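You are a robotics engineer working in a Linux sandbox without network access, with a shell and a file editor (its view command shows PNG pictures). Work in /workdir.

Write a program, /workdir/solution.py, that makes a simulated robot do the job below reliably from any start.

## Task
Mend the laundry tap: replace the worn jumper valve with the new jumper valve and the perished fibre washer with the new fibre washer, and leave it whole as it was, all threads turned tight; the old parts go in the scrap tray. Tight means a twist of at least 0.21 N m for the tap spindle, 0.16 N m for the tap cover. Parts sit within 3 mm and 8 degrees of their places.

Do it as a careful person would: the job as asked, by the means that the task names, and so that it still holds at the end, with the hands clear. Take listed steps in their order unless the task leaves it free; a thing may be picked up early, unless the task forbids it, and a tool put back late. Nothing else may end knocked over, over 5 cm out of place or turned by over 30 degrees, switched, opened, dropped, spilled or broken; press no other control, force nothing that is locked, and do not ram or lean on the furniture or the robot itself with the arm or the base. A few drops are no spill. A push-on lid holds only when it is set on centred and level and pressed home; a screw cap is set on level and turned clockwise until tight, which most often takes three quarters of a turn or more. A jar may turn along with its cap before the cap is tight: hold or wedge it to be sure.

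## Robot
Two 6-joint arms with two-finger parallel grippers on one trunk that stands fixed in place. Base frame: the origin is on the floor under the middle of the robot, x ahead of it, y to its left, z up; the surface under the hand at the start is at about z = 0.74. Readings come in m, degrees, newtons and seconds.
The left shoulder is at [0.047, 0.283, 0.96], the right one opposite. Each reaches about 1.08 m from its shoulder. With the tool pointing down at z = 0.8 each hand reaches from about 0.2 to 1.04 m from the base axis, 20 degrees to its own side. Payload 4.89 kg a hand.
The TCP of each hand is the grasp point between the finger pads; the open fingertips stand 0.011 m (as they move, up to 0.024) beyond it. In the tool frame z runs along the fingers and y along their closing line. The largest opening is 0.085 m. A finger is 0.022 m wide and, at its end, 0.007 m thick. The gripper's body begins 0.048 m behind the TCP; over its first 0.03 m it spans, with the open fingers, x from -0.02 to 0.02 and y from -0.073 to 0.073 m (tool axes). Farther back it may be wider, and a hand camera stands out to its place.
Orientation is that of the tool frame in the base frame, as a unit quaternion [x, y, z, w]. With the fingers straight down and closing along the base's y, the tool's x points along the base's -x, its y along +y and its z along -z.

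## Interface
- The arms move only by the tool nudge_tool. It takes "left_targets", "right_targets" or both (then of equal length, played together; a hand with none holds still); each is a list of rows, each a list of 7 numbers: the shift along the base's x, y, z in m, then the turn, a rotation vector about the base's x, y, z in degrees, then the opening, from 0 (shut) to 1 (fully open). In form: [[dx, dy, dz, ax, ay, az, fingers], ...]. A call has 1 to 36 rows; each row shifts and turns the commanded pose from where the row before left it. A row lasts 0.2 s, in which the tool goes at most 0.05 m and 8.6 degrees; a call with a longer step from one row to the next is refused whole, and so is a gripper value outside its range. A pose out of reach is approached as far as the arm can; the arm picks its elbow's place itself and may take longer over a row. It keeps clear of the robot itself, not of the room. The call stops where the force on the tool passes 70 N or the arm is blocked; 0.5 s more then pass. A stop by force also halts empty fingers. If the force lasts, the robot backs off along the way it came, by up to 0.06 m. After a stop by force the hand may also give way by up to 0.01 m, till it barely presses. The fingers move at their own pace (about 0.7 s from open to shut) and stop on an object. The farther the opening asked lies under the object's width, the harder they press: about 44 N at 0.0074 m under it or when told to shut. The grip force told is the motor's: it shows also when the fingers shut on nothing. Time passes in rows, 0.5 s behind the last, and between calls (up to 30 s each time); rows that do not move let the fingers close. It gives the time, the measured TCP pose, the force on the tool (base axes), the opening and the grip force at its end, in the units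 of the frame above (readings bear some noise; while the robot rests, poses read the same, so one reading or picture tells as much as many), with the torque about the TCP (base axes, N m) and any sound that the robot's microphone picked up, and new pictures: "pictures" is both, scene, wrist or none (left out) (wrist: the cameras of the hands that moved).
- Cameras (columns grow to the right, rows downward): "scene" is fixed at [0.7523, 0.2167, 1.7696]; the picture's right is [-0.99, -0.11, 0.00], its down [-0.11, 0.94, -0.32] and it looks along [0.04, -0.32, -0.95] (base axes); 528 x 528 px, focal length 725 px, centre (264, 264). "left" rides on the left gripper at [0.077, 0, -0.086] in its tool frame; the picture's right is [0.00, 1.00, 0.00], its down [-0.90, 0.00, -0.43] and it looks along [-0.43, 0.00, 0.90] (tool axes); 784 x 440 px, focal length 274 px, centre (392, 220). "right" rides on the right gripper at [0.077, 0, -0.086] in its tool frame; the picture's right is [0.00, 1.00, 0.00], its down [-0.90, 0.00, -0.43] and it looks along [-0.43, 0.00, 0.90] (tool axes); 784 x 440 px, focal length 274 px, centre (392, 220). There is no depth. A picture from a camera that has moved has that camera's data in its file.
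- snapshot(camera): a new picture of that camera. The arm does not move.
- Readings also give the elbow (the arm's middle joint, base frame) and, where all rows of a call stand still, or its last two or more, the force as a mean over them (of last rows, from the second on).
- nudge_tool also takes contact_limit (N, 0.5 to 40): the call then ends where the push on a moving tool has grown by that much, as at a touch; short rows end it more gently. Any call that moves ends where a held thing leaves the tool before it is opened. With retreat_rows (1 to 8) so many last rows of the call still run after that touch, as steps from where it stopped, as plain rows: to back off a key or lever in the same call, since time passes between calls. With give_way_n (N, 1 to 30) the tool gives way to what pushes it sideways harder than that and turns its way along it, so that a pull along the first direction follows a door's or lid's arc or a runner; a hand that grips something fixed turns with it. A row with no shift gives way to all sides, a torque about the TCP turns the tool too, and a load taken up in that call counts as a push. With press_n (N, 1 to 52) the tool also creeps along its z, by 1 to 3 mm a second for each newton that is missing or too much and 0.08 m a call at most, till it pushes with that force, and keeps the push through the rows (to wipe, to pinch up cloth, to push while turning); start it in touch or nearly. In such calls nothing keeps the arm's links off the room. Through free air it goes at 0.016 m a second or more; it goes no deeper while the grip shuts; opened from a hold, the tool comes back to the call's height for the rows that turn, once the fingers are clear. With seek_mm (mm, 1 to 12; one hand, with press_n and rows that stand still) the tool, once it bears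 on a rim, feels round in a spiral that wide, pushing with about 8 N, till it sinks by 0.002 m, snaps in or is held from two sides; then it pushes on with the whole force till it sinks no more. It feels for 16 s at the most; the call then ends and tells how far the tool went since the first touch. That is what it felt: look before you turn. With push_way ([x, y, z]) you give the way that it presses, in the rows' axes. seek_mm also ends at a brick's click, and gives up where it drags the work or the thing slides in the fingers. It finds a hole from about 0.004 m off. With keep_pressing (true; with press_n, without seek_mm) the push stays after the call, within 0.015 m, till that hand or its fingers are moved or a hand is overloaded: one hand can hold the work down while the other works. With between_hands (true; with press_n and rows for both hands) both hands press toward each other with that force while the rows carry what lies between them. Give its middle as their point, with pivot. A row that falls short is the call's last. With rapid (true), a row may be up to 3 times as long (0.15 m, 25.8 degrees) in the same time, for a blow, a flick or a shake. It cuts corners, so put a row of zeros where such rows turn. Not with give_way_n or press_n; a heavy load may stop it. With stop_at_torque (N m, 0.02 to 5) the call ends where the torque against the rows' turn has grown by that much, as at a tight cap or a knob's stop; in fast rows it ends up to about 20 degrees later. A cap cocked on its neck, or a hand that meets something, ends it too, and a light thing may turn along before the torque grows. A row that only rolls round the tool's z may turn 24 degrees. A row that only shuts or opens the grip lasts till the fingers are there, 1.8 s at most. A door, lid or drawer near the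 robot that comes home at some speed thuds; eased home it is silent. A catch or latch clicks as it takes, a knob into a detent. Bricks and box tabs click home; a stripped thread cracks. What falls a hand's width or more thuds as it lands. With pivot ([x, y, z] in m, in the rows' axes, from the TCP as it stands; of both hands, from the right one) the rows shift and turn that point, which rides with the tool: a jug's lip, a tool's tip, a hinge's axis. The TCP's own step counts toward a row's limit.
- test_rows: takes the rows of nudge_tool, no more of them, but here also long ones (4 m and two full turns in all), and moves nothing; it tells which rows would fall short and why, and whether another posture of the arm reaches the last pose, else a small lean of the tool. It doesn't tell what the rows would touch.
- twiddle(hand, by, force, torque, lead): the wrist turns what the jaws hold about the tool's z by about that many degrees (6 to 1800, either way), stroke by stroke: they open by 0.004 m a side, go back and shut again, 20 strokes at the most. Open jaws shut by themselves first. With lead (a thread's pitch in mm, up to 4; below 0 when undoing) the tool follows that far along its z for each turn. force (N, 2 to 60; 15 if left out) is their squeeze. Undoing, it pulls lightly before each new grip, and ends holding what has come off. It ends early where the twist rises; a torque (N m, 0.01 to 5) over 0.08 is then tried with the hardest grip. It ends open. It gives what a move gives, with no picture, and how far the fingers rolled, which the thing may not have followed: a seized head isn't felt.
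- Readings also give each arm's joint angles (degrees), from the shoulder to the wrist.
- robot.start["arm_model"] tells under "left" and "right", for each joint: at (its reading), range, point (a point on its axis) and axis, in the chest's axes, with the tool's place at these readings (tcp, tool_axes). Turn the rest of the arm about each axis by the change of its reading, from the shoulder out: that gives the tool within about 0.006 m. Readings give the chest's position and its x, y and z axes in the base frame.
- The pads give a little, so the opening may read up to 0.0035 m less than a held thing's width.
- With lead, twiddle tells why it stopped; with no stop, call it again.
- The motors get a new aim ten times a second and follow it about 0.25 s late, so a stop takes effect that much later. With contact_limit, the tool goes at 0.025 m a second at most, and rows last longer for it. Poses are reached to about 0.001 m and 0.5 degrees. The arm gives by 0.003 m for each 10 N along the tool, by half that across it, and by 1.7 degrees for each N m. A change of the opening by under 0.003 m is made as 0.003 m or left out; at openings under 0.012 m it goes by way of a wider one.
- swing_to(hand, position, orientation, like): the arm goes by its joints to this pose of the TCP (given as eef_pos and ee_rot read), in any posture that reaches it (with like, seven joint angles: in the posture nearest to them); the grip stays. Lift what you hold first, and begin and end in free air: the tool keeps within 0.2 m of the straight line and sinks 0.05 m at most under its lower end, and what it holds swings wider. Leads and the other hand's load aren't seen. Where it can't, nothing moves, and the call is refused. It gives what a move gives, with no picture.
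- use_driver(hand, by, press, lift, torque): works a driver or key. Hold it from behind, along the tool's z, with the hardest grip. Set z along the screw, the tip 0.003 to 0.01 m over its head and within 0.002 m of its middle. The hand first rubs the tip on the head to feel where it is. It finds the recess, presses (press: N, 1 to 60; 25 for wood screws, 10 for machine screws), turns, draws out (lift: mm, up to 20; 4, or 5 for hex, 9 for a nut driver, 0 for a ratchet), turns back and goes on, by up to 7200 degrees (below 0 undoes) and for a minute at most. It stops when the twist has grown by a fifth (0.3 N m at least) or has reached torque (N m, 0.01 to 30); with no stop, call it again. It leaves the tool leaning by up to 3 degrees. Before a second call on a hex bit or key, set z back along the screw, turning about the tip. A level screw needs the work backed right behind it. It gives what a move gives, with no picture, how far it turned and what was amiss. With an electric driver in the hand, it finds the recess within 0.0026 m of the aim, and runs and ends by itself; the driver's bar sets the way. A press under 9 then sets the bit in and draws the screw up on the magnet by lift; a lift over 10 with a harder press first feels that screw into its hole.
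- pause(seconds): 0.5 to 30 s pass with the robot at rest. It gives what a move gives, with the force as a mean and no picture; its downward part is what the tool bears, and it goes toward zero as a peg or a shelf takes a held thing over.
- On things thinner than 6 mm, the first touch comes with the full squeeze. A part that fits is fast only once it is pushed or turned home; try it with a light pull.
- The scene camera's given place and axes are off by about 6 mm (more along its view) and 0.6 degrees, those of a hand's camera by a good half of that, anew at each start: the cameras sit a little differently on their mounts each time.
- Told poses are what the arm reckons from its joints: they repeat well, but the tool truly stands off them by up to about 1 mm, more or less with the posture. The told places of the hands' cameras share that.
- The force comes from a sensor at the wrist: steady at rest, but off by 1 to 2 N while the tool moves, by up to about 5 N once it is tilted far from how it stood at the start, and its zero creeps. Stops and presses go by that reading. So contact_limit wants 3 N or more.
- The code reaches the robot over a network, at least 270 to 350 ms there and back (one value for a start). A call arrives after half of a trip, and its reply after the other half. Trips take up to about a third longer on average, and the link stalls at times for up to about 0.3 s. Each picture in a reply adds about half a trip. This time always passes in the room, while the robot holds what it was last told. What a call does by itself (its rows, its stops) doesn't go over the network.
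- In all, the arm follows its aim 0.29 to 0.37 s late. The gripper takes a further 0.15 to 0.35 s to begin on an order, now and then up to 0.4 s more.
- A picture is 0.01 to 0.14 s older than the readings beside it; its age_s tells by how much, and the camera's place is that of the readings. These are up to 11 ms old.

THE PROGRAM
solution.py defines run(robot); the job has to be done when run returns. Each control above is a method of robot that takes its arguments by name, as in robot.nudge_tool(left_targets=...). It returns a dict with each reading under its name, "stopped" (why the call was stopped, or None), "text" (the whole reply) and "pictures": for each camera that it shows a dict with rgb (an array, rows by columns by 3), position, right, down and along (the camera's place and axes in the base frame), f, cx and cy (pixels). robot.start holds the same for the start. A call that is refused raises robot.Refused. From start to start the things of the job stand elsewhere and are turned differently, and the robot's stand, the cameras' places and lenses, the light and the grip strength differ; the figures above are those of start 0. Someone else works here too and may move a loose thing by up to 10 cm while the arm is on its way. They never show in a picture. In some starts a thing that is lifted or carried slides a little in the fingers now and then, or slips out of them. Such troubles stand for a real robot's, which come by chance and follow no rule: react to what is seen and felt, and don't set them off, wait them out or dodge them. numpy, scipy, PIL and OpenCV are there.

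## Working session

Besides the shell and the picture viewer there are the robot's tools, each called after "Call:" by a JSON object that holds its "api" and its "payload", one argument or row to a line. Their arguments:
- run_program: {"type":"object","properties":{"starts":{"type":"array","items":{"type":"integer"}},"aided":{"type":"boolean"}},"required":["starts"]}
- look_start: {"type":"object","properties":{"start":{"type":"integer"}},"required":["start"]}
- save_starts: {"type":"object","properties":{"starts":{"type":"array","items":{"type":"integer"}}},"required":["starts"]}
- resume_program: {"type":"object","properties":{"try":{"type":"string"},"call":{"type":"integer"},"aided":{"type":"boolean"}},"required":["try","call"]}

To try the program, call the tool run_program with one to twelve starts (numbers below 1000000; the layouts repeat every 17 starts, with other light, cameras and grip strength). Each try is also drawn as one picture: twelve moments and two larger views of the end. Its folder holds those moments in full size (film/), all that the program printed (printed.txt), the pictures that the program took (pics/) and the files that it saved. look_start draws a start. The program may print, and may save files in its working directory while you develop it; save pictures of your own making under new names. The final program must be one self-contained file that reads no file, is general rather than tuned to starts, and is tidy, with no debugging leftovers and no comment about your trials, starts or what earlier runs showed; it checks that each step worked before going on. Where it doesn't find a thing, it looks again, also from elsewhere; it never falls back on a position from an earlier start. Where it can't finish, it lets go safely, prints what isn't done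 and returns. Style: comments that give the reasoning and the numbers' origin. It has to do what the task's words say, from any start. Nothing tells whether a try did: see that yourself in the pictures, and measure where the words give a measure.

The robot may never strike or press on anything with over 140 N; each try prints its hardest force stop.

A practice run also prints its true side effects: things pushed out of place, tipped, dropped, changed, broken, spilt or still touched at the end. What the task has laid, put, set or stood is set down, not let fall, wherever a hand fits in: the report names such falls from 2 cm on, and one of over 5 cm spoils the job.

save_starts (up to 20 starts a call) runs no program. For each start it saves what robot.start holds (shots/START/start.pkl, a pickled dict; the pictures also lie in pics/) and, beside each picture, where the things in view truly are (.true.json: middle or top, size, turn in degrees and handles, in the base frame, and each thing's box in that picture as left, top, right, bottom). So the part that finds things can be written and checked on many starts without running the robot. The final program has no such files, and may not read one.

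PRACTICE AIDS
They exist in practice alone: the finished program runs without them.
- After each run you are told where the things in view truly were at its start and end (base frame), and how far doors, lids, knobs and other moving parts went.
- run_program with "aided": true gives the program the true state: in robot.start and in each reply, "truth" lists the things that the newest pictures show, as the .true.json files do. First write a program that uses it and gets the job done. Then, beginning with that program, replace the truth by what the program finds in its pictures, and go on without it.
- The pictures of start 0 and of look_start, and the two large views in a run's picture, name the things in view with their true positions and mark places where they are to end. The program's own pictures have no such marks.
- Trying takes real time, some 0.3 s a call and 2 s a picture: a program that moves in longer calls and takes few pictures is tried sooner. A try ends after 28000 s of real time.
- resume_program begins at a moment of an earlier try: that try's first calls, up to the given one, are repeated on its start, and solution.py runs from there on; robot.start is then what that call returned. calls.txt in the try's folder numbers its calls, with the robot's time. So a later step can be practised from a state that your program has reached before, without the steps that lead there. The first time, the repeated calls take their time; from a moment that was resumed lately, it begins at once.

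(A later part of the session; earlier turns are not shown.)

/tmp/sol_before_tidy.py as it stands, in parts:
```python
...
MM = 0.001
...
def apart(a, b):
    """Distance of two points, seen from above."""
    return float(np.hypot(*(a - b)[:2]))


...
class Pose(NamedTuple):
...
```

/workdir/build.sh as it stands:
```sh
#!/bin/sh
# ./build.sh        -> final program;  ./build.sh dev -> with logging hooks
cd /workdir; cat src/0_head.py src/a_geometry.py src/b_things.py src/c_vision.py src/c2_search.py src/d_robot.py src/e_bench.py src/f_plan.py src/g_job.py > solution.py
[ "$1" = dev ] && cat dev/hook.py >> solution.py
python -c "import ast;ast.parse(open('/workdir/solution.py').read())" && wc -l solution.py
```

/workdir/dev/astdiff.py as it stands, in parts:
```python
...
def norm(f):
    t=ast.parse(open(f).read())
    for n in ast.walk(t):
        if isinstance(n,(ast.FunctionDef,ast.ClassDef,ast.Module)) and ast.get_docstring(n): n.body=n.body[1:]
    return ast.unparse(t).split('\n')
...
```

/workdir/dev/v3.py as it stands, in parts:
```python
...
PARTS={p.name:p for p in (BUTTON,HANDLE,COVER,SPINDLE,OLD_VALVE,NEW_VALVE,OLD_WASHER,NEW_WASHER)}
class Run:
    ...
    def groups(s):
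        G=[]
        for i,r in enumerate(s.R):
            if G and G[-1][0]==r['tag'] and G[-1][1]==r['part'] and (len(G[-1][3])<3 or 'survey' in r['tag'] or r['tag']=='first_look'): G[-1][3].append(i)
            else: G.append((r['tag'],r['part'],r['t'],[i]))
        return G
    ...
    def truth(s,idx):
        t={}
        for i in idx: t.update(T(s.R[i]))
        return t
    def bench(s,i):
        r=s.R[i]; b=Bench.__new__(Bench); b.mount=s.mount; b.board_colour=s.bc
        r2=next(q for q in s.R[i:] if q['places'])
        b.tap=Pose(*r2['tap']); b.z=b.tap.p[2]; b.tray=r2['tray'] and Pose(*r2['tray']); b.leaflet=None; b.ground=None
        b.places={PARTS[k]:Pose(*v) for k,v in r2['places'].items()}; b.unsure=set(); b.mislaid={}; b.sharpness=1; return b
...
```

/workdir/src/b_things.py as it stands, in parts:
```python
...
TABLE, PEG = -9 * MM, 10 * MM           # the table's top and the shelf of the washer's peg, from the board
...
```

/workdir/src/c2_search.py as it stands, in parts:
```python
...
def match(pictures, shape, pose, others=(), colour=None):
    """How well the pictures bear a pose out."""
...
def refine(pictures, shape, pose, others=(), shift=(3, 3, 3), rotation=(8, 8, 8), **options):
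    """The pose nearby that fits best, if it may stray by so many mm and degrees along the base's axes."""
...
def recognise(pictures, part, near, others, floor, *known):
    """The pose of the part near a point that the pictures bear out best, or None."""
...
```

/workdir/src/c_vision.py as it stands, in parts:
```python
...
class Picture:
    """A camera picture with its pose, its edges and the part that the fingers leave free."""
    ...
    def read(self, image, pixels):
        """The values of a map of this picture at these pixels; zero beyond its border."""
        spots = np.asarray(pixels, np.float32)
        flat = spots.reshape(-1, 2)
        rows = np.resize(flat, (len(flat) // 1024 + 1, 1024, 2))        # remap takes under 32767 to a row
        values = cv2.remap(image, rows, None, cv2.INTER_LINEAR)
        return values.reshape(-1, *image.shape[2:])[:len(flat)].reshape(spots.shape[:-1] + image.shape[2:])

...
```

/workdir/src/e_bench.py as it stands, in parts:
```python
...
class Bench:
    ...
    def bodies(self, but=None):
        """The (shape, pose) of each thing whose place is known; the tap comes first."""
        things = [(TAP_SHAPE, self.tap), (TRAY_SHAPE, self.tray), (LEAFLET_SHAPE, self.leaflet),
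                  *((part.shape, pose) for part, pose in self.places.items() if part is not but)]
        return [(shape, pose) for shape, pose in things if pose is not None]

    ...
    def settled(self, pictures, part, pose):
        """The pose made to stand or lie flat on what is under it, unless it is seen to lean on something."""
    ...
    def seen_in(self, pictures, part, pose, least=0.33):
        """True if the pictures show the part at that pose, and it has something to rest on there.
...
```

```bash
cd /workdir; cat > dev/t_ties.py <<'E'
import sys; exec(open('/workdir/dev/v3.py').read())
BL=float(sys.argv[1])
def blurred(r,i):
    q=r.R[i]; rgb=np.array(Image.open(q['file']).convert('RGB'))
    if BL: rgb=np.uint8(np.clip(cv2.GaussianBlur(rgb.astype(np.float32),(0,0),BL)+np.random.default_rng(i).normal(0,2,rgb.shape),0,255))
    return Picture(dict(q['pic'],rgb=rgb),r.mount,Pose(Rotation.from_quat(q['R']).as_matrix(),np.array(q['p'])),q['w'],r.bc)
for d in sys.argv[2:]:
    r=Run(d); cal=[float(l.split()[-1]) for l in open(r.d+'/log.txt') if ' calibrated ' in l][-1]; n=0
    for tag,pn,t,idx in r.groups():
        if not tag.endswith('look_closely') or len(idx)!=3: continue
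        b=r.bench(idx[0]); tr=r.truth(idx); c=np.mean([r.R[i]['p'] for i in idx],0); b.sharpness=min((cal-0.03*(BL>0))/0.44,1)
        near=[p for p,q in b.places.items() if apart(q(p.shape.middle),c)<6*MM]
        parts=[PARTS[pn]] if PARTS[pn] in near else near
        P=None
        for part in parts:
            if part.name not in tr: continue
            exp=b.places[part]; T_=tr[part.name]
            if np.linalg.norm(exp(part.shape.middle)-T_['centre'])>6*MM: continue
            P=P or [blurred(r,i) for i in idx]; o=b.bodies(part); b.unsure={part}
            pose=refine(P,part.shape,exp,o); m0=match(P,part.shape,pose,o,part.colour)
            pose=recognise(P,part,exp(part.shape.middle),o,b.z+TABLE,pose); ok=b.seen_in(P,part,pose); m=match(P,part.shape,pose,o,part.colour)
            s=b.settled(P,part,pose); err=(s(part.shape.middle)-T_['centre'])/MM
            dt=abs(s.tilt-T_['tilt']); dt=dt if part.lying else min(dt,abs(180-s.tilt-T_['tilt'])); n+=1
            if not ok or np.linalg.norm(err)>2.2 or dt>4 or m.edges<0.36*b.sharpness:
                print(d,'%4.0f'%t,part.name,'ok' if ok else 'NOT SEEN','cal',cal,np.array(m),'err',err,'tilt %.0f/%.0f'%(s.tilt,T_['tilt']),'at',((s.p-b.tap.p)/MM).round(),flush=True)
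    print(d,'looks',n,flush=True)
E
(timeout 570 python -u dev/t_ties.py 0.6 046_start606 034_start255 043_start350 > /tmp/o1 2>&1 &  timeout 570 python -u dev/t_ties.py 0.6 043_start368 044_start503 044_start500 > /tmp/o2 2>&1; wait); cat /tmp/o1 /tmp/o2
```

```text
046_start606 looks 31
043_start368 looks 38
044_start503  441 tap spindle ok cal 0.41 [1096.39    0.3  3672.19    0.8 ] err [ 0.53 -0.04 -0.62] tilt 91/90 at [-64. -71.  15.]
044_start503  539 tap spindle ok cal 0.41 [1095.51    0.31 3610.78    0.79] err [ 0.78  0.   -1.61] tilt 90/90 at [-64. -71.  14.]
```

```bash
cd /workdir; export OMP_NUM_THREADS=1 OPENBLAS_NUM_THREADS=1; (timeout 2400 python -u dev/t_ties.py 0.6 034_start255 043_start350 043_start374 034_start257 033_start249 > /tmp/o1 2>&1 &  timeout 2400 python -u dev/t_ties.py 0.6 044_start500 044_start505 043_start393 035_start273 044_start503 > /tmp/o2 2>&1; wait); cat /tmp/o1 /tmp/o2
```

```text
Still running in the background as job /tmp/bash_jobs.1000/c02e09978f87 (pid 29016).
```

```bash
cat /tmp/o1 /tmp/o2
```

```text
034_start255 looks 36
043_start350 looks 31
043_start374 looks 31
034_start257 looks 34
033_start249 looks 31
044_start500 looks 38
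044_start505  218 tap button ok cal 0.43 [ 338.69    0.54 1329.98    0.91] err [ 0.03 -0.24  0.52] tilt 90/86 at [-152.   60.    9.]
044_start505 looks 45
043_start393 looks 31
035_start273 looks 34
044_start503  441 tap spindle ok cal 0.41 [1096.39    0.3  3672.19    0.8 ] err [ 0.53 -0.04 -0.62] tilt 91/90 at [-64. -71.  15.]
044_start503  539 tap spindle ok cal 0.41 [1095.51    0.31 3610.78    0.79] err [ 0.78  0.   -1.61] tilt 90/90 at [-64. -71.  14.]
044_start503 looks 39
```

```bash
cd /workdir; ./build.sh dev; cat > dev/summ.sh <<'E'
#!/bin/sh
# anomalies of a batch
for d in /workdir/runs/$1_start*; do echo "## $(basename $d) cal $(grep ' calibrated ' $d/log.txt | tail -1 | awk '{print $NF}') surveys $(grep -c ' stock ' $d/log.txt) $(tail -2 $d/log.txt | tr '\n' ' ' | cut -c1-90)"; grep -E "Setback|MAKE|SHOVED|TAP MOVED|still False|thud|crack|CRASH" $d/log.txt | cut -c1-130; done
E
chmod +x dev/summ.sh
```

```text
1978 solution.py
```

Call:
{"api": "run_program", "payload": {
  "starts": [612,613,614,615,616,617,618,619,620,621,622,623],
  "aided": true
}}

```text
start 612: the program ran to its end; ended at 1131 s after 569 calls; force stops 0; side effects: none; picture: runs/048_start612/film.png
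truly, at the start (base frame, m): jumper valve middle [0.699, -0.196, 0.767], turned -31.0 degrees; fibre washer middle [0.555, -0.018, 0.76], turned -180.0 degrees; cross handle middle [0.82, -0.068, 0.875], turned -180.0 degrees; tap cover middle [0.82, -0.068, 0.838], turned 180.0 degrees; tap button middle [0.82, -0.068, 0.891], turned -180.0 degrees; tap scrap top [0.593, -0.2, 0.753], turned 76.0 degrees; scrap tray middle [0.593, -0.2, 0.76], turned 76.0 degrees
truly, at the end (base frame, m): jumper valve middle [0.821, -0.069, 0.833], turned -31.0 degrees; fibre washer middle [0.82, -0.068, 0.831], turned 180.0 degrees; cross handle middle [0.82, -0.068, 0.875], turned -179.0 degrees; tap spindle middle [0.82, -0.068, 0.858], turned -126.0 degrees; tap cover middle [0.82, -0.068, 0.838], turned -122.0 degrees; tap button middle [0.82, -0.068, 0.891], turned -179.0 degrees; worn jumper valve middle [0.564, -0.193, 0.771], turned -179.0 degrees; perished fibre washer middle [0.605, -0.203, 0.754], turned -150.0 degrees; tap scrap top [0.593, -0.2, 0.753], turned 76.0 degrees; scrap tray middle [0.593, -0.2, 0.76], turned 76.0 degrees; tap body middle [0.839, -0.068, 0.79], turned 180.0 degrees; tap board middle [0.82, -0.093, 0.753], turned 180.0 degrees; apricot towel middle [0.364, -0.07, 0.759], its own corners [[0.454, 0.016, 0.747], [0.271, 0.012, 0.747], [0.283, -0.165, 0.792], [0.456, -0.172, 0.747]], 30% lying open; towel basket middle [0.365, -0.078, 0.757], turned -180.0 degrees; tap leaflet middle [0.903, -0.37, 0.873], turned 174.0 degrees
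The tap is mended.

start 613: the program ran to its end; ended at 1197 s after 590 calls; force stops 0; side effects: none; picture: runs/048_start613/film.png
truly, at the start (base frame, m): jumper valve middle [0.605, -0.036, 0.767], turned -142.0 degrees; fibre washer middle [0.555, -0.068, 0.76], turned -180.0 degrees; cross handle middle [0.82, -0.118, 0.875], turned -180.0 degrees; tap spindle middle [0.82, -0.118, 0.858], turned -180.0 degrees; tap cover middle [0.82, -0.118, 0.838], turned 180.0 degrees; tap button middle [0.82, -0.118, 0.891], turned -180.0 degrees; tap scrap top [0.563, -0.214, 0.753], turned 98.0 degrees; scrap tray middle [0.563, -0.214, 0.76], turned 98.0 degrees; tap leaflet middle [0.794, -0.461, 0.873], turned 179.0 degrees
truly, at the end (base frame, m): jumper valve middle [0.82, -0.118, 0.833], turned -141.0 degrees; fibre washer middle [0.821, -0.118, 0.831], turned -164.0 degrees; cross handle middle [0.821, -0.118, 0.875], turned 180.0 degrees; tap spindle middle [0.82, -0.118, 0.858], turned -125.0 degrees; tap cover middle [0.82, -0.118, 0.838], turned -115.0 degrees; tap button middle [0.82, -0.118, 0.891], turned -180.0 degrees; worn jumper valve middle [0.593, -0.21, 0.771], turned -180.0 degrees; perished fibre washer middle [0.552, -0.216, 0.754], turned 150.0 degrees; tap scrap top [0.563, -0.214, 0.753], turned 98.0 degrees; scrap tray middle [0.563, -0.214, 0.76], turned 98.0 degrees; apricot towel middle [0.364, -0.12, 0.759], its own corners [[0.454, -0.034, 0.747], [0.271, -0.038, 0.747], [0.283, -0.215, 0.792], [0.456, -0.222, 0.747]], 30% lying open; towel basket middle [0.365, -0.128, 0.757], turned -180.0 degrees; tap leaflet middle [0.794, -0.461, 0.873], turned 179.0 degrees; tap body middle [0.839, -0.118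, 0.79], turned 180.0 degrees; tap board middle [0.82, -0.143, 0.753], turned 180.0 degrees
The tap is mended.

start 614: the program ran to its end; ended at 1087 s after 575 calls; force stops 0; side effects: none; picture: runs/048_start614/film.png
truly, at the start (base frame, m): jumper valve middle [0.76, -0.265, 0.767], turned -115.0 degrees; fibre washer middle [0.555, -0.118, 0.76], turned -180.0 degrees; cross handle middle [0.82, -0.168, 0.875], turned -180.0 degrees; tap cover middle [0.82, -0.168, 0.838], turned 180.0 degrees; tap button middle [0.82, -0.168, 0.891], turned -180.0 degrees; tap scrap top [0.559, -0.225, 0.753], turned 163.0 degrees; scrap tray middle [0.559, -0.225, 0.76], turned 163.0 degrees; apricot towel middle [0.364, -0.17, 0.759], its own corners [[0.454, -0.084, 0.747], [0.271, -0.088, 0.747], [0.283, -0.265, 0.792], [0.456, -0.272, 0.747]], 30% lying open; towel basket middle [0.365, -0.178, 0.757], turned -180.0 degrees
truly, at the end (base frame, m): jumper valve middle [0.821, -0.168, 0.833], turned -114.0 degrees; fibre washer middle [0.82, -0.168, 0.831], turned 148.0 degrees; cross handle middle [0.821, -0.168, 0.875], turned -180.0 degrees; tap cover middle [0.82, -0.168, 0.838], turned -123.0 degrees; tap button middle [0.82, -0.168, 0.891], turned -180.0 degrees; worn jumper valve middle [0.567, -0.197, 0.771], turned 180.0 degrees; perished fibre washer middle [0.556, -0.238, 0.754], turned -149.0 degrees; tap scrap top [0.559, -0.225, 0.753], turned 163.0 degrees; scrap tray middle [0.559, -0.225, 0.76], turned 163.0 degrees; apricot towel middle [0.364, -0.17, 0.759], its own corners [[0.454, -0.084, 0.747], [0.271, -0.088, 0.747], [0.283, -0.265, 0.792], [0.456, -0.272, 0.747]], 30% lying open; towel basket middle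 [0.365, -0.178, 0.757], turned -180.0 degrees; tap body middle [0.839, -0.168, 0.79], turned 180.0 degrees; tap board middle [0.82, -0.193, 0.753], turned 180.0 degrees; tap leaflet middle [0.748, -0.527, 0.873], turned 163.0 degrees
The tap is mended.

start 615: the program ran to its end; ended at 1145 s after 574 calls; force stops 0; side effects: none; picture: runs/048_start615/film.png
truly, at the start (base frame, m): jumper valve middle [0.65, -0.15, 0.767], turned -98.0 degrees; fibre washer middle [0.555, -0.068, 0.76], turned -180.0 degrees; cross handle middle [0.82, -0.118, 0.875], turned -180.0 degrees; tap spindle middle [0.82, -0.118, 0.858], turned -180.0 degrees; tap cover middle [0.82, -0.118, 0.838], turned 180.0 degrees; tap button middle [0.82, -0.118, 0.891], turned -180.0 degrees; tap scrap top [0.558, -0.198, 0.753], turned 180.0 degrees; tap leaflet middle [0.728, -0.429, 0.873], turned 177.0 degrees; scrap tray middle [0.558, -0.198, 0.76], turned 180.0 degrees; apricot towel middle [0.364, -0.12, 0.759], its own corners [[0.454, -0.034, 0.747], [0.271, -0.038, 0.747], [0.283, -0.215, 0.792], [0.456, -0.222, 0.747]], 30% lying open
truly, at the end (base frame, m): jumper valve middle [0.821, -0.118, 0.833], turned -99.0 degrees; fibre washer middle [0.82, -0.118, 0.831], turned 178.0 degrees; cross handle middle [0.821, -0.118, 0.875], turned 180.0 degrees; tap spindle middle [0.82, -0.118, 0.858], turned -125.0 degrees; tap cover middle [0.82, -0.118, 0.838], turned -116.0 degrees; tap button middle [0.82, -0.118, 0.891], turned -180.0 degrees; worn jumper valve middle [0.559, -0.168, 0.771], turned -179.0 degrees; perished fibre washer middle [0.559, -0.21, 0.754], turned 135.0 degrees; tap scrap top [0.558, -0.198, 0.753], turned 180.0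 degrees; scrap tray middle [0.558, -0.198, 0.76], turned 180.0 degrees; tap leaflet middle [0.728, -0.429, 0.873], turned 177.0 degrees; apricot towel middle [0.364, -0.12, 0.759], its own corners [[0.454, -0.034, 0.747], [0.271, -0.038, 0.747], [0.283, -0.215, 0.792], [0.456, -0.222, 0.747]], 30% lying open; towel basket middle [0.365, -0.128, 0.757], turned -180.0 degrees; tap body middle [0.839, -0.118, 0.79], turned 180.0 degrees; tap board middle [0.82, -0.143, 0.753], turned 180.0 degrees
The tap is mended.

start 616: the program ran to its end; ended at 1071 s after 562 calls; force stops 0; side effects: none; picture: runs/048_start616/film.png
truly, at the start (base frame, m): jumper valve middle [0.842, -0.261, 0.767], turned 52.0 degrees; fibre washer middle [0.555, -0.118, 0.76], turned -180.0 degrees; cross handle middle [0.82, -0.168, 0.875], turned -180.0 degrees; tap cover middle [0.82, -0.168, 0.838], turned 180.0 degrees; tap button middle [0.82, -0.168, 0.891], turned -180.0 degrees; tap scrap top [0.699, -0.306, 0.753], turned 92.0 degrees; tap leaflet middle [0.694, -0.549, 0.873], turned 162.0 degrees; apricot towel middle [0.364, -0.17, 0.759], its own corners [[0.454, -0.084, 0.747], [0.271, -0.088, 0.747], [0.283, -0.265, 0.792], [0.456, -0.272, 0.747]], 30% lying open; towel basket middle [0.365, -0.178, 0.757], turned -180.0 degrees
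truly, at the end (base frame, m): fibre washer middle [0.821, -0.168, 0.831], turned 180.0 degrees; cross handle middle [0.82, -0.168, 0.875], turned -180.0 degrees; tap spindle middle [0.82, -0.168, 0.858], turned -125.0 degrees; tap cover middle [0.82, -0.168, 0.838], turned -121.0 degrees; tap button middle [0.82, -0.168, 0.891], turned -180.0 degrees; worn jumper valve middle [0.729, -0.305, 0.771], turned 180.0 degrees; perished fibre washer middle [0.688, -0.306, 0.754], turned 135.0 degrees; tap scrap top [0.699, -0.306, 0.753], turned 92.0 degrees; scrap tray middle [0.699, -0.306, 0.76], turned 92.0 degrees; tap leaflet middle [0.694, -0.549, 0.873], turned 162.0 degrees; tap body middle [0.839, -0.168, 0.79], turned 180.0 degrees; tap board middle [0.82, -0.193, 0.753], turned 180.0 degrees; apricot towel middle [0.364, -0.17, 0.759], its own corners [[0.454, -0.084, 0.747], [0.271, -0.088, 0.747], [0.283, -0.265, 0.792], [0.456, -0.272, 0.747]], 30% lying open
The tap is mended.

start 617: the program ran to its end; ended at 1212 s after 587 calls; force stops 0; side effects: none; picture: runs/048_start617/film.png
truly, at the start (base frame, m): jumper valve middle [0.666, -0.131, 0.767], turned -4.0 degrees; fibre washer middle [0.555, -0.068, 0.76], turned -180.0 degrees; cross handle middle [0.82, -0.118, 0.875], turned -180.0 degrees; tap spindle middle [0.82, -0.118, 0.858], turned -180.0 degrees; tap cover middle [0.82, -0.118, 0.838], turned 180.0 degrees; tap button middle [0.82, -0.118, 0.891], turned -180.0 degrees; tap scrap top [0.645, -0.246, 0.753], turned 117.0 degrees; tap leaflet middle [0.825, -0.443, 0.873], turned 176.0 degrees; scrap tray middle [0.645, -0.246, 0.76], turned 117.0 degrees
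truly, at the end (base frame, m): jumper valve middle [0.82, -0.118, 0.833], turned -4.0 degrees; fibre washer middle [0.819, -0.118, 0.831], turned 179.0 degrees; cross handle middle [0.82, -0.119, 0.875], turned -180.0 degrees; tap cover middle [0.82, -0.118, 0.838], turned -120.0 degrees; tap button middle [0.82, -0.118, 0.891], turned -180.0 degrees; worn jumper valve middle [0.672, -0.232, 0.771], turned 179.0 degrees; perished fibre washer middle [0.634, -0.251, 0.754], turned 164.0 degrees; tap scrap top [0.645, -0.246, 0.753], turned 117.0 degrees; scrap tray middle [0.645, -0.246, 0.76], turned 117.0 degrees; tap leaflet middle [0.825, -0.443, 0.873], turned 176.0 degrees; tap body middle [0.839, -0.118, 0.79], turned -180.0 degrees; tap board middle [0.82, -0.143, 0.753], turned 180.0 degrees; apricot towel middle [0.364, -0.12, 0.759], its own corners [[0.454, -0.034, 0.747], [0.271, -0.038, 0.747], [0.283, -0.215, 0.792], [0.456, -0.222, 0.747]], 30% lying open; towel basket middle [0.365, -0.128, 0.757], turned -180.0 degrees
Setback: the cross handle is no longer where it was
The tap is mended.

start 618: the program ran to its end; ended at 1205 s after 612 calls; force stops 0; side effects: none; picture: runs/048_start618/film.png
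truly, at the start (base frame, m): jumper valve middle [0.845, -0.26, 0.767], turned -13.0 degrees; fibre washer middle [0.555, -0.118, 0.76], turned -180.0 degrees; cross handle middle [0.82, -0.168, 0.875], turned -180.0 degrees; tap cover middle [0.82, -0.168, 0.838], turned 180.0 degrees; tap button middle [0.82, -0.168, 0.891], turned -180.0 degrees; tap scrap top [0.603, -0.268, 0.753], turned 31.0 degrees; tap leaflet middle [0.809, -0.512, 0.873], turned 172.0 degrees; scrap tray middle [0.603, -0.268, 0.76], turned 31.0 degrees
truly, at the end (base frame, m): fibre washer middle [0.82, -0.167, 0.831], turned 160.0 degrees; cross handle middle [0.82, -0.168, 0.875], turned -180.0 degrees; tap cover middle [0.82, -0.168, 0.838], turned -142.0 degrees; tap button middle [0.82, -0.168, 0.891], turned 157.0 degrees; worn jumper valve middle [0.589, -0.242, 0.771], turned 179.0 degrees; perished fibre washer middle [0.609, -0.278, 0.754], turned 165.0 degrees; tap scrap top [0.603, -0.268, 0.753], turned 31.0 degrees; scrap tray middle [0.603, -0.268, 0.76], turned 31.0 degrees; tap body middle [0.839, -0.168, 0.79], turned 180.0 degrees; tap board middle [0.82, -0.193, 0.753], turned 180.0 degrees; apricot towel middle [0.364, -0.17, 0.759], its own corners [[0.454, -0.084, 0.747], [0.271, -0.088, 0.747], [0.283, -0.265, 0.792], [0.456, -0.272, 0.747]], 30% lying open; towel basket middle [0.365, -0.178, 0.757], turned -180.0 degrees; tap leaflet middle [0.809, -0.512, 0.873], turned 172.0 degrees
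Setback: the tap spindle has slid in the fingers
The tap is mended.

start 619: the program ran to its end; ended at 1105 s after 569 calls; force stops 0; side effects: none; picture: runs/048_start619/film.png
truly, at the start (base frame, m): jumper valve middle [0.567, -0.299, 0.767], turned -126.0 degrees; fibre washer middle [0.555, -0.168, 0.76], turned -180.0 degrees; cross handle middle [0.82, -0.218, 0.875], turned -180.0 degrees; tap cover middle [0.82, -0.218, 0.838], turned 180.0 degrees; tap button middle [0.82, -0.218, 0.891], turned -180.0 degrees; tap scrap top [0.654, -0.24, 0.753], turned -7.0 degrees; tap leaflet middle [0.779, -0.597, 0.873], turned -166.0 degrees; scrap tray middle [0.654, -0.24, 0.76], turned -7.0 degrees
truly, at the end (base frame, m): jumper valve middle [0.82, -0.218, 0.833], turned -127.0 degrees; fibre washer middle [0.82, -0.219, 0.831], turned 165.0 degrees; cross handle middle [0.821, -0.218, 0.875], turned 180.0 degrees; tap cover middle [0.82, -0.218, 0.838], turned -122.0 degrees; tap button middle [0.82, -0.218, 0.891], turned -179.0 degrees; worn jumper valve middle [0.658, -0.21, 0.771], turned -159.0 degrees; perished fibre washer middle [0.652, -0.252, 0.754], turned 135.0 degrees; tap scrap top [0.654, -0.24, 0.753], turned -7.0 degrees; scrap tray middle [0.654, -0.24, 0.76], turned -7.0 degrees; tap body middle [0.839, -0.218, 0.79], turned 180.0 degrees; tap board middle [0.82, -0.243, 0.753], turned 180.0 degrees; apricot towel middle [0.364, -0.22, 0.759], its own corners [[0.454, -0.134, 0.747], [0.271, -0.138, 0.747], [0.283, -0.315, 0.792], [0.456, -0.322, 0.747]], 30% lying open; towel basket middle [0.365, -0.228, 0.757], turned -180.0 degrees; tap leaflet middle [0.779, -0.597, 0.873], turned -166.0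 degrees
The tap is mended.

start 620: the program ran to its end; ended at 1124 s after 564 calls; force stops 0; side effects: none; picture: runs/048_start620/film.png
truly, at the start (base frame, m): jumper valve middle [0.774, -0.243, 0.767], turned -109.0 degrees; fibre washer middle [0.555, -0.068, 0.76], turned -180.0 degrees; cross handle middle [0.82, -0.118, 0.875], turned -180.0 degrees; tap spindle middle [0.82, -0.118, 0.858], turned -180.0 degrees; tap cover middle [0.82, -0.118, 0.838], turned 180.0 degrees; tap button middle [0.82, -0.118, 0.891], turned -180.0 degrees; tap scrap top [0.613, -0.231, 0.753], turned 91.0 degrees; tap leaflet middle [0.755, -0.495, 0.873], turned -166.0 degrees
truly, at the end (base frame, m): jumper valve middle [0.82, -0.119, 0.833], turned -109.0 degrees; fibre washer middle [0.82, -0.118, 0.831], turned 180.0 degrees; cross handle middle [0.821, -0.119, 0.875], turned -179.0 degrees; tap spindle middle [0.82, -0.118, 0.858], turned -124.0 degrees; tap cover middle [0.82, -0.118, 0.838], turned -122.0 degrees; tap button middle [0.82, -0.118, 0.891], turned -179.0 degrees; worn jumper valve middle [0.644, -0.231, 0.771], turned -179.0 degrees; perished fibre washer middle [0.602, -0.232, 0.754], turned 135.0 degrees; tap scrap top [0.613, -0.231, 0.753], turned 91.0 degrees; scrap tray middle [0.613, -0.231, 0.76], turned 91.0 degrees; tap leaflet middle [0.755, -0.495, 0.873], turned -166.0 degrees; tap body middle [0.839, -0.118, 0.79], turned 180.0 degrees; tap board middle [0.82, -0.143, 0.753], turned 180.0 degrees; apricot towel middle [0.364, -0.12, 0.759], its own corners [[0.454, -0.034, 0.747], [0.271, -0.038, 0.747], [0.283, -0.215, 0.792], [0.456, -0.222, 0.747]], 30% lying open; towel basket middle [0.365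, -0.128, 0.757], turned -180.0 degrees
The tap is mended.

start 621: the program ran to its end; ended at 1159 s after 606 calls; force stops 0; side effects: none; picture: runs/048_start621/film.png
truly, at the start (base frame, m): jumper valve middle [0.688, -0.369, 0.746], turned -163.0 degrees; fibre washer middle [0.555, -0.118, 0.76], turned 180.0 degrees; cross handle middle [0.82, -0.168, 0.875], turned -180.0 degrees; tap cover middle [0.82, -0.168, 0.838], turned 180.0 degrees; tap button middle [0.82, -0.168, 0.891], turned -180.0 degrees; tap scrap top [0.558, -0.248, 0.753], turned 180.0 degrees; scrap tray middle [0.558, -0.248, 0.76], turned 180.0 degrees
truly, at the end (base frame, m): jumper valve middle [0.819, -0.168, 0.833], turned -53.0 degrees; fibre washer middle [0.82, -0.169, 0.831], turned 180.0 degrees; cross handle middle [0.82, -0.168, 0.875], turned -180.0 degrees; tap spindle middle [0.82, -0.168, 0.858], turned -125.0 degrees; tap cover middle [0.82, -0.168, 0.838], turned -123.0 degrees; tap button middle [0.82, -0.168, 0.891], turned -177.0 degrees; worn jumper valve middle [0.558, -0.218, 0.771], turned 179.0 degrees; perished fibre washer middle [0.558, -0.26, 0.754], turned 134.0 degrees; tap scrap top [0.558, -0.248, 0.753], turned 180.0 degrees; scrap tray middle [0.558, -0.248, 0.76], turned 180.0 degrees; apricot towel middle [0.364, -0.17, 0.759], its own corners [[0.454, -0.084, 0.747], [0.271, -0.088, 0.747], [0.283, -0.265, 0.792], [0.456, -0.272, 0.747]], 30% lying open; towel basket middle [0.365, -0.178, 0.757], turned -180.0 degrees; tap body middle [0.839, -0.168, 0.79], turned 180.0 degrees; tap board middle [0.82, -0.193, 0.753], turned 180.0 degrees; tap leaflet middle [0.85, -0.515, 0.873], turned -169.0 degrees
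The tap is mended.

start 622: the program ran to its end; ended at 1162 s after 609 calls; force stops 0; side effects: none; picture: runs/048_start622/film.png
truly, at the start (base frame, m): jumper valve middle [0.685, -0.264, 0.767], turned 49.0 degrees; fibre washer middle [0.555, -0.118, 0.76], turned -180.0 degrees; cross handle middle [0.82, -0.168, 0.875], turned -180.0 degrees; tap cover middle [0.82, -0.168, 0.838], turned 180.0 degrees; tap button middle [0.82, -0.168, 0.891], turned -180.0 degrees; tap scrap top [0.558, -0.248, 0.753], turned 180.0 degrees; tap leaflet middle [0.703, -0.526, 0.873], turned -178.0 degrees; scrap tray middle [0.558, -0.248, 0.76], turned 180.0 degrees
truly, at the end (base frame, m): jumper valve middle [0.82, -0.168, 0.833], turned 49.0 degrees; fibre washer middle [0.82, -0.167, 0.831], turned -180.0 degrees; cross handle middle [0.821, -0.168, 0.875], turned -180.0 degrees; tap spindle middle [0.82, -0.168, 0.858], turned -125.0 degrees; tap cover middle [0.82, -0.168, 0.838], turned -122.0 degrees; tap button middle [0.82, -0.168, 0.891], turned 180.0 degrees; worn jumper valve middle [0.558, -0.218, 0.771], turned 180.0 degrees; perished fibre washer middle [0.558, -0.259, 0.754], turned 135.0 degrees; tap scrap top [0.558, -0.248, 0.753], turned 180.0 degrees; scrap tray middle [0.558, -0.248, 0.76], turned 180.0 degrees; apricot towel middle [0.364, -0.17, 0.759], its own corners [[0.454, -0.084, 0.747], [0.271, -0.088, 0.747], [0.283, -0.265, 0.792], [0.456, -0.272, 0.747]], 30% lying open; towel basket middle [0.365, -0.178, 0.757], turned -180.0 degrees; tap leaflet middle [0.703, -0.526, 0.873], turned -178.0 degrees; tap body middle [0.839, -0.168, 0.79], turned 180.0 degrees; tap board middle [0.82, -0.193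, 0.753], turned 180.0 degrees
Setback: the cross handle is no longer where it was
The tap is mended.

start 623: the program ran to its end; ended at 1497 s after 716 calls; force stops 0; side effects: none; picture: runs/048_start623/film.png
truly, at the start (base frame, m): jumper valve middle [0.566, -0.011, 0.767], turned -72.0 degrees; fibre washer middle [0.555, -0.068, 0.76], turned -180.0 degrees; cross handle middle [0.82, -0.118, 0.875], turned -180.0 degrees; tap spindle middle [0.82, -0.118, 0.858], turned -180.0 degrees; tap cover middle [0.82, -0.118, 0.838], turned 180.0 degrees; tap button middle [0.82, -0.118, 0.891], turned -180.0 degrees; tap scrap top [0.558, -0.198, 0.753], turned 180.0 degrees; scrap tray middle [0.558, -0.198, 0.76], turned 180.0 degrees; tap leaflet middle [0.714, -0.429, 0.873], turned 172.0 degrees; apricot towel middle [0.364, -0.12, 0.759], its own corners [[0.454, -0.034, 0.747], [0.271, -0.038, 0.747], [0.283, -0.215, 0.792], [0.456, -0.222, 0.747]], 30% lying open; towel basket middle [0.365, -0.128, 0.757], turned -180.0 degrees
truly, at the end (base frame, m): jumper valve middle [0.82, -0.118, 0.833], turned -72.0 degrees; fibre washer middle [0.821, -0.118, 0.831], turned 178.0 degrees; cross handle middle [0.82, -0.118, 0.875], turned -180.0 degrees; tap spindle middle [0.82, -0.118, 0.858], turned 160.0 degrees; tap cover middle [0.82, -0.118, 0.838], turned -126.0 degrees; tap button middle [0.82, -0.118, 0.891], turned -112.0 degrees; worn jumper valve middle [0.559, -0.168, 0.771], turned 180.0 degrees; perished fibre washer middle [0.558, -0.209, 0.754], turned 136.0 degrees; tap scrap top [0.558, -0.198, 0.753], turned 180.0 degrees; scrap tray middle [0.558, -0.198, 0.76], turned 180.0 degrees; tap leaflet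 middle [0.714, -0.429, 0.873], turned 172.0 degrees; apricot towel middle [0.364, -0.12, 0.759], its own corners [[0.454, -0.034, 0.747], [0.271, -0.038, 0.747], [0.283, -0.215, 0.792], [0.456, -0.222, 0.747]], 30% lying open; towel basket middle [0.365, -0.128, 0.757], turned -180.0 degrees; tap body middle [0.839, -0.118, 0.79], turned 180.0 degrees; tap board middle [0.82, -0.143, 0.753], turned 180.0 degrees
Setback: stopped in row 8 (right hand): the held thing left the tool; the commanded pose is now the measured one
Setback: stopped in row 4 (right hand): the held thing left the tool; the commanded pose is now the measured one
The tap is mended.
```

```bash
cd /workdir; dev/summ.sh 048; ls dev/extra.py 2>&1; tail -3 solution.py | cut -c1-120
```

```text
## 048_start612 cal 0.45 surveys 1 1123.1    feel False [-216.4 -114.8 139.8] yaw -120 F [-0.6 -0.1 -0.3] Tz 0.02 w 85.0 1130
## 048_start613 cal 0.41 surveys 2 1190.2    feel False [-247.0 -112.6 139.7] yaw 120 F [0.2 -0.2 0.2] Tz -0.02 w 85.3 1197.3
## 048_start614 cal 0.49 surveys 1 1079.7    feel False [-250.4 -39.5 139.9] yaw -120 F [1.4 -0.8 0.2] Tz -0.02 w 84.9 1086.6
## 048_start615 cal 0.52 surveys 1 1137.7    feel False [-251.4 -96.6 139.4] yaw 120 F [-0.3 -0.1 0.0] Tz 0.02 w 85.3 1144.7 
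## 048_start616 cal 0.45 surveys 1 1064.1    feel False [-110.6 -155.3 139.5] yaw 120 F [0.4 -0.2 -0.5] Tz -0.01 w 85.1 1071.
## 048_start617 cal 0.45 surveys 2 1205.2    feel False [-164.7 -144.7 140.2] yaw 120 F [-0.2 -0.1 -0.5] Tz 0.01 w 85.1 1212.
 916.8    still False chrome tol 4 near -341 best -238
Setback: the cross handle is no longer where it was
## 048_start618 cal 0.43 surveys 1 1197.8    feel False [-207.1 -81.5 139.8] yaw -120 F [0.1 -0.3 0.8] Tz -0.02 w 85.1 1204.8
 708.6    still False brass tol 2 near 69 best 192
Setback: the tap spindle has slid in the fingers
## 048_start619 cal 0.44 surveys 1 1098.1    feel False [-156.1 -4.8 140.8] yaw -120 F [-0.1 -0.2 -0.5] Tz -0.01 w 85.3 1105.
## 048_start620 cal 0.41 surveys 1 1116.7    feel False [-197.5 -129.6 139.5] yaw 120 F [0.0 0.1 -0.3] Tz 0.01 w 85.3 1123.8 
## 048_start621 cal 0.49 surveys 1 1152.2    feel False [-251.6 -96.5 139.3] yaw 120 F [0.9 0.3 -0.2] Tz -0.03 w 84.7 1159.0 
## 048_start622 cal 0.51 surveys 2 1154.7    feel False [-252.1 -97.2 140.0] yaw 120 F [-0.3 0.6 0.5] Tz -0.01 w 85.1 1161.5 
 882.6    still False chrome tol 4 near -407 best -372
Setback: the cross handle is no longer where it was
## 048_start623 cal 0.49 surveys 2 1489.7    feel False [-251.4 -97.3 139.4] yaw 120 F [-0.1 0.5 0.2] Tz 0.02 w 85.2 1496.7 c
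Setback: stopped in row 8 (right hand): the held thing left the tool; the commanded pose is now the measured one
Setback: stopped in row 4 (right hand): the held thing left the tool; the commanded pose is now the measured one
 835.8 MAKE ROOM tap spindle
 911.1 MAKE ROOM tap spindle
ls: cannot access 'dev/extra.py': No such file or directory
        L=open('log.txt').read().split('\n'); print('\n'.join(l[:150] for l in L if l.startswith(('Setback','Stopped','T
_wrap(Job,'make_room',before=lambda s,part:_log('MAKE ROOM',part.name))
_wrap(Job,'shove',lambda r,dt,s,part,*a:_log('SHOVED',part.name,_hand(),'cpu %.0f'%dt))
```

```bash
cd /workdir && ./build.sh && wc -l solution.py && awk 'length>120' src/*.py; python dev/unused.py; grep -n "open(" solution.py | head; ls runs | tail -5
```

```text
1901 solution.py
1901 solution.py
unused var is_aside part
048_start619
048_start620
048_start621
048_start622
048_start623
```

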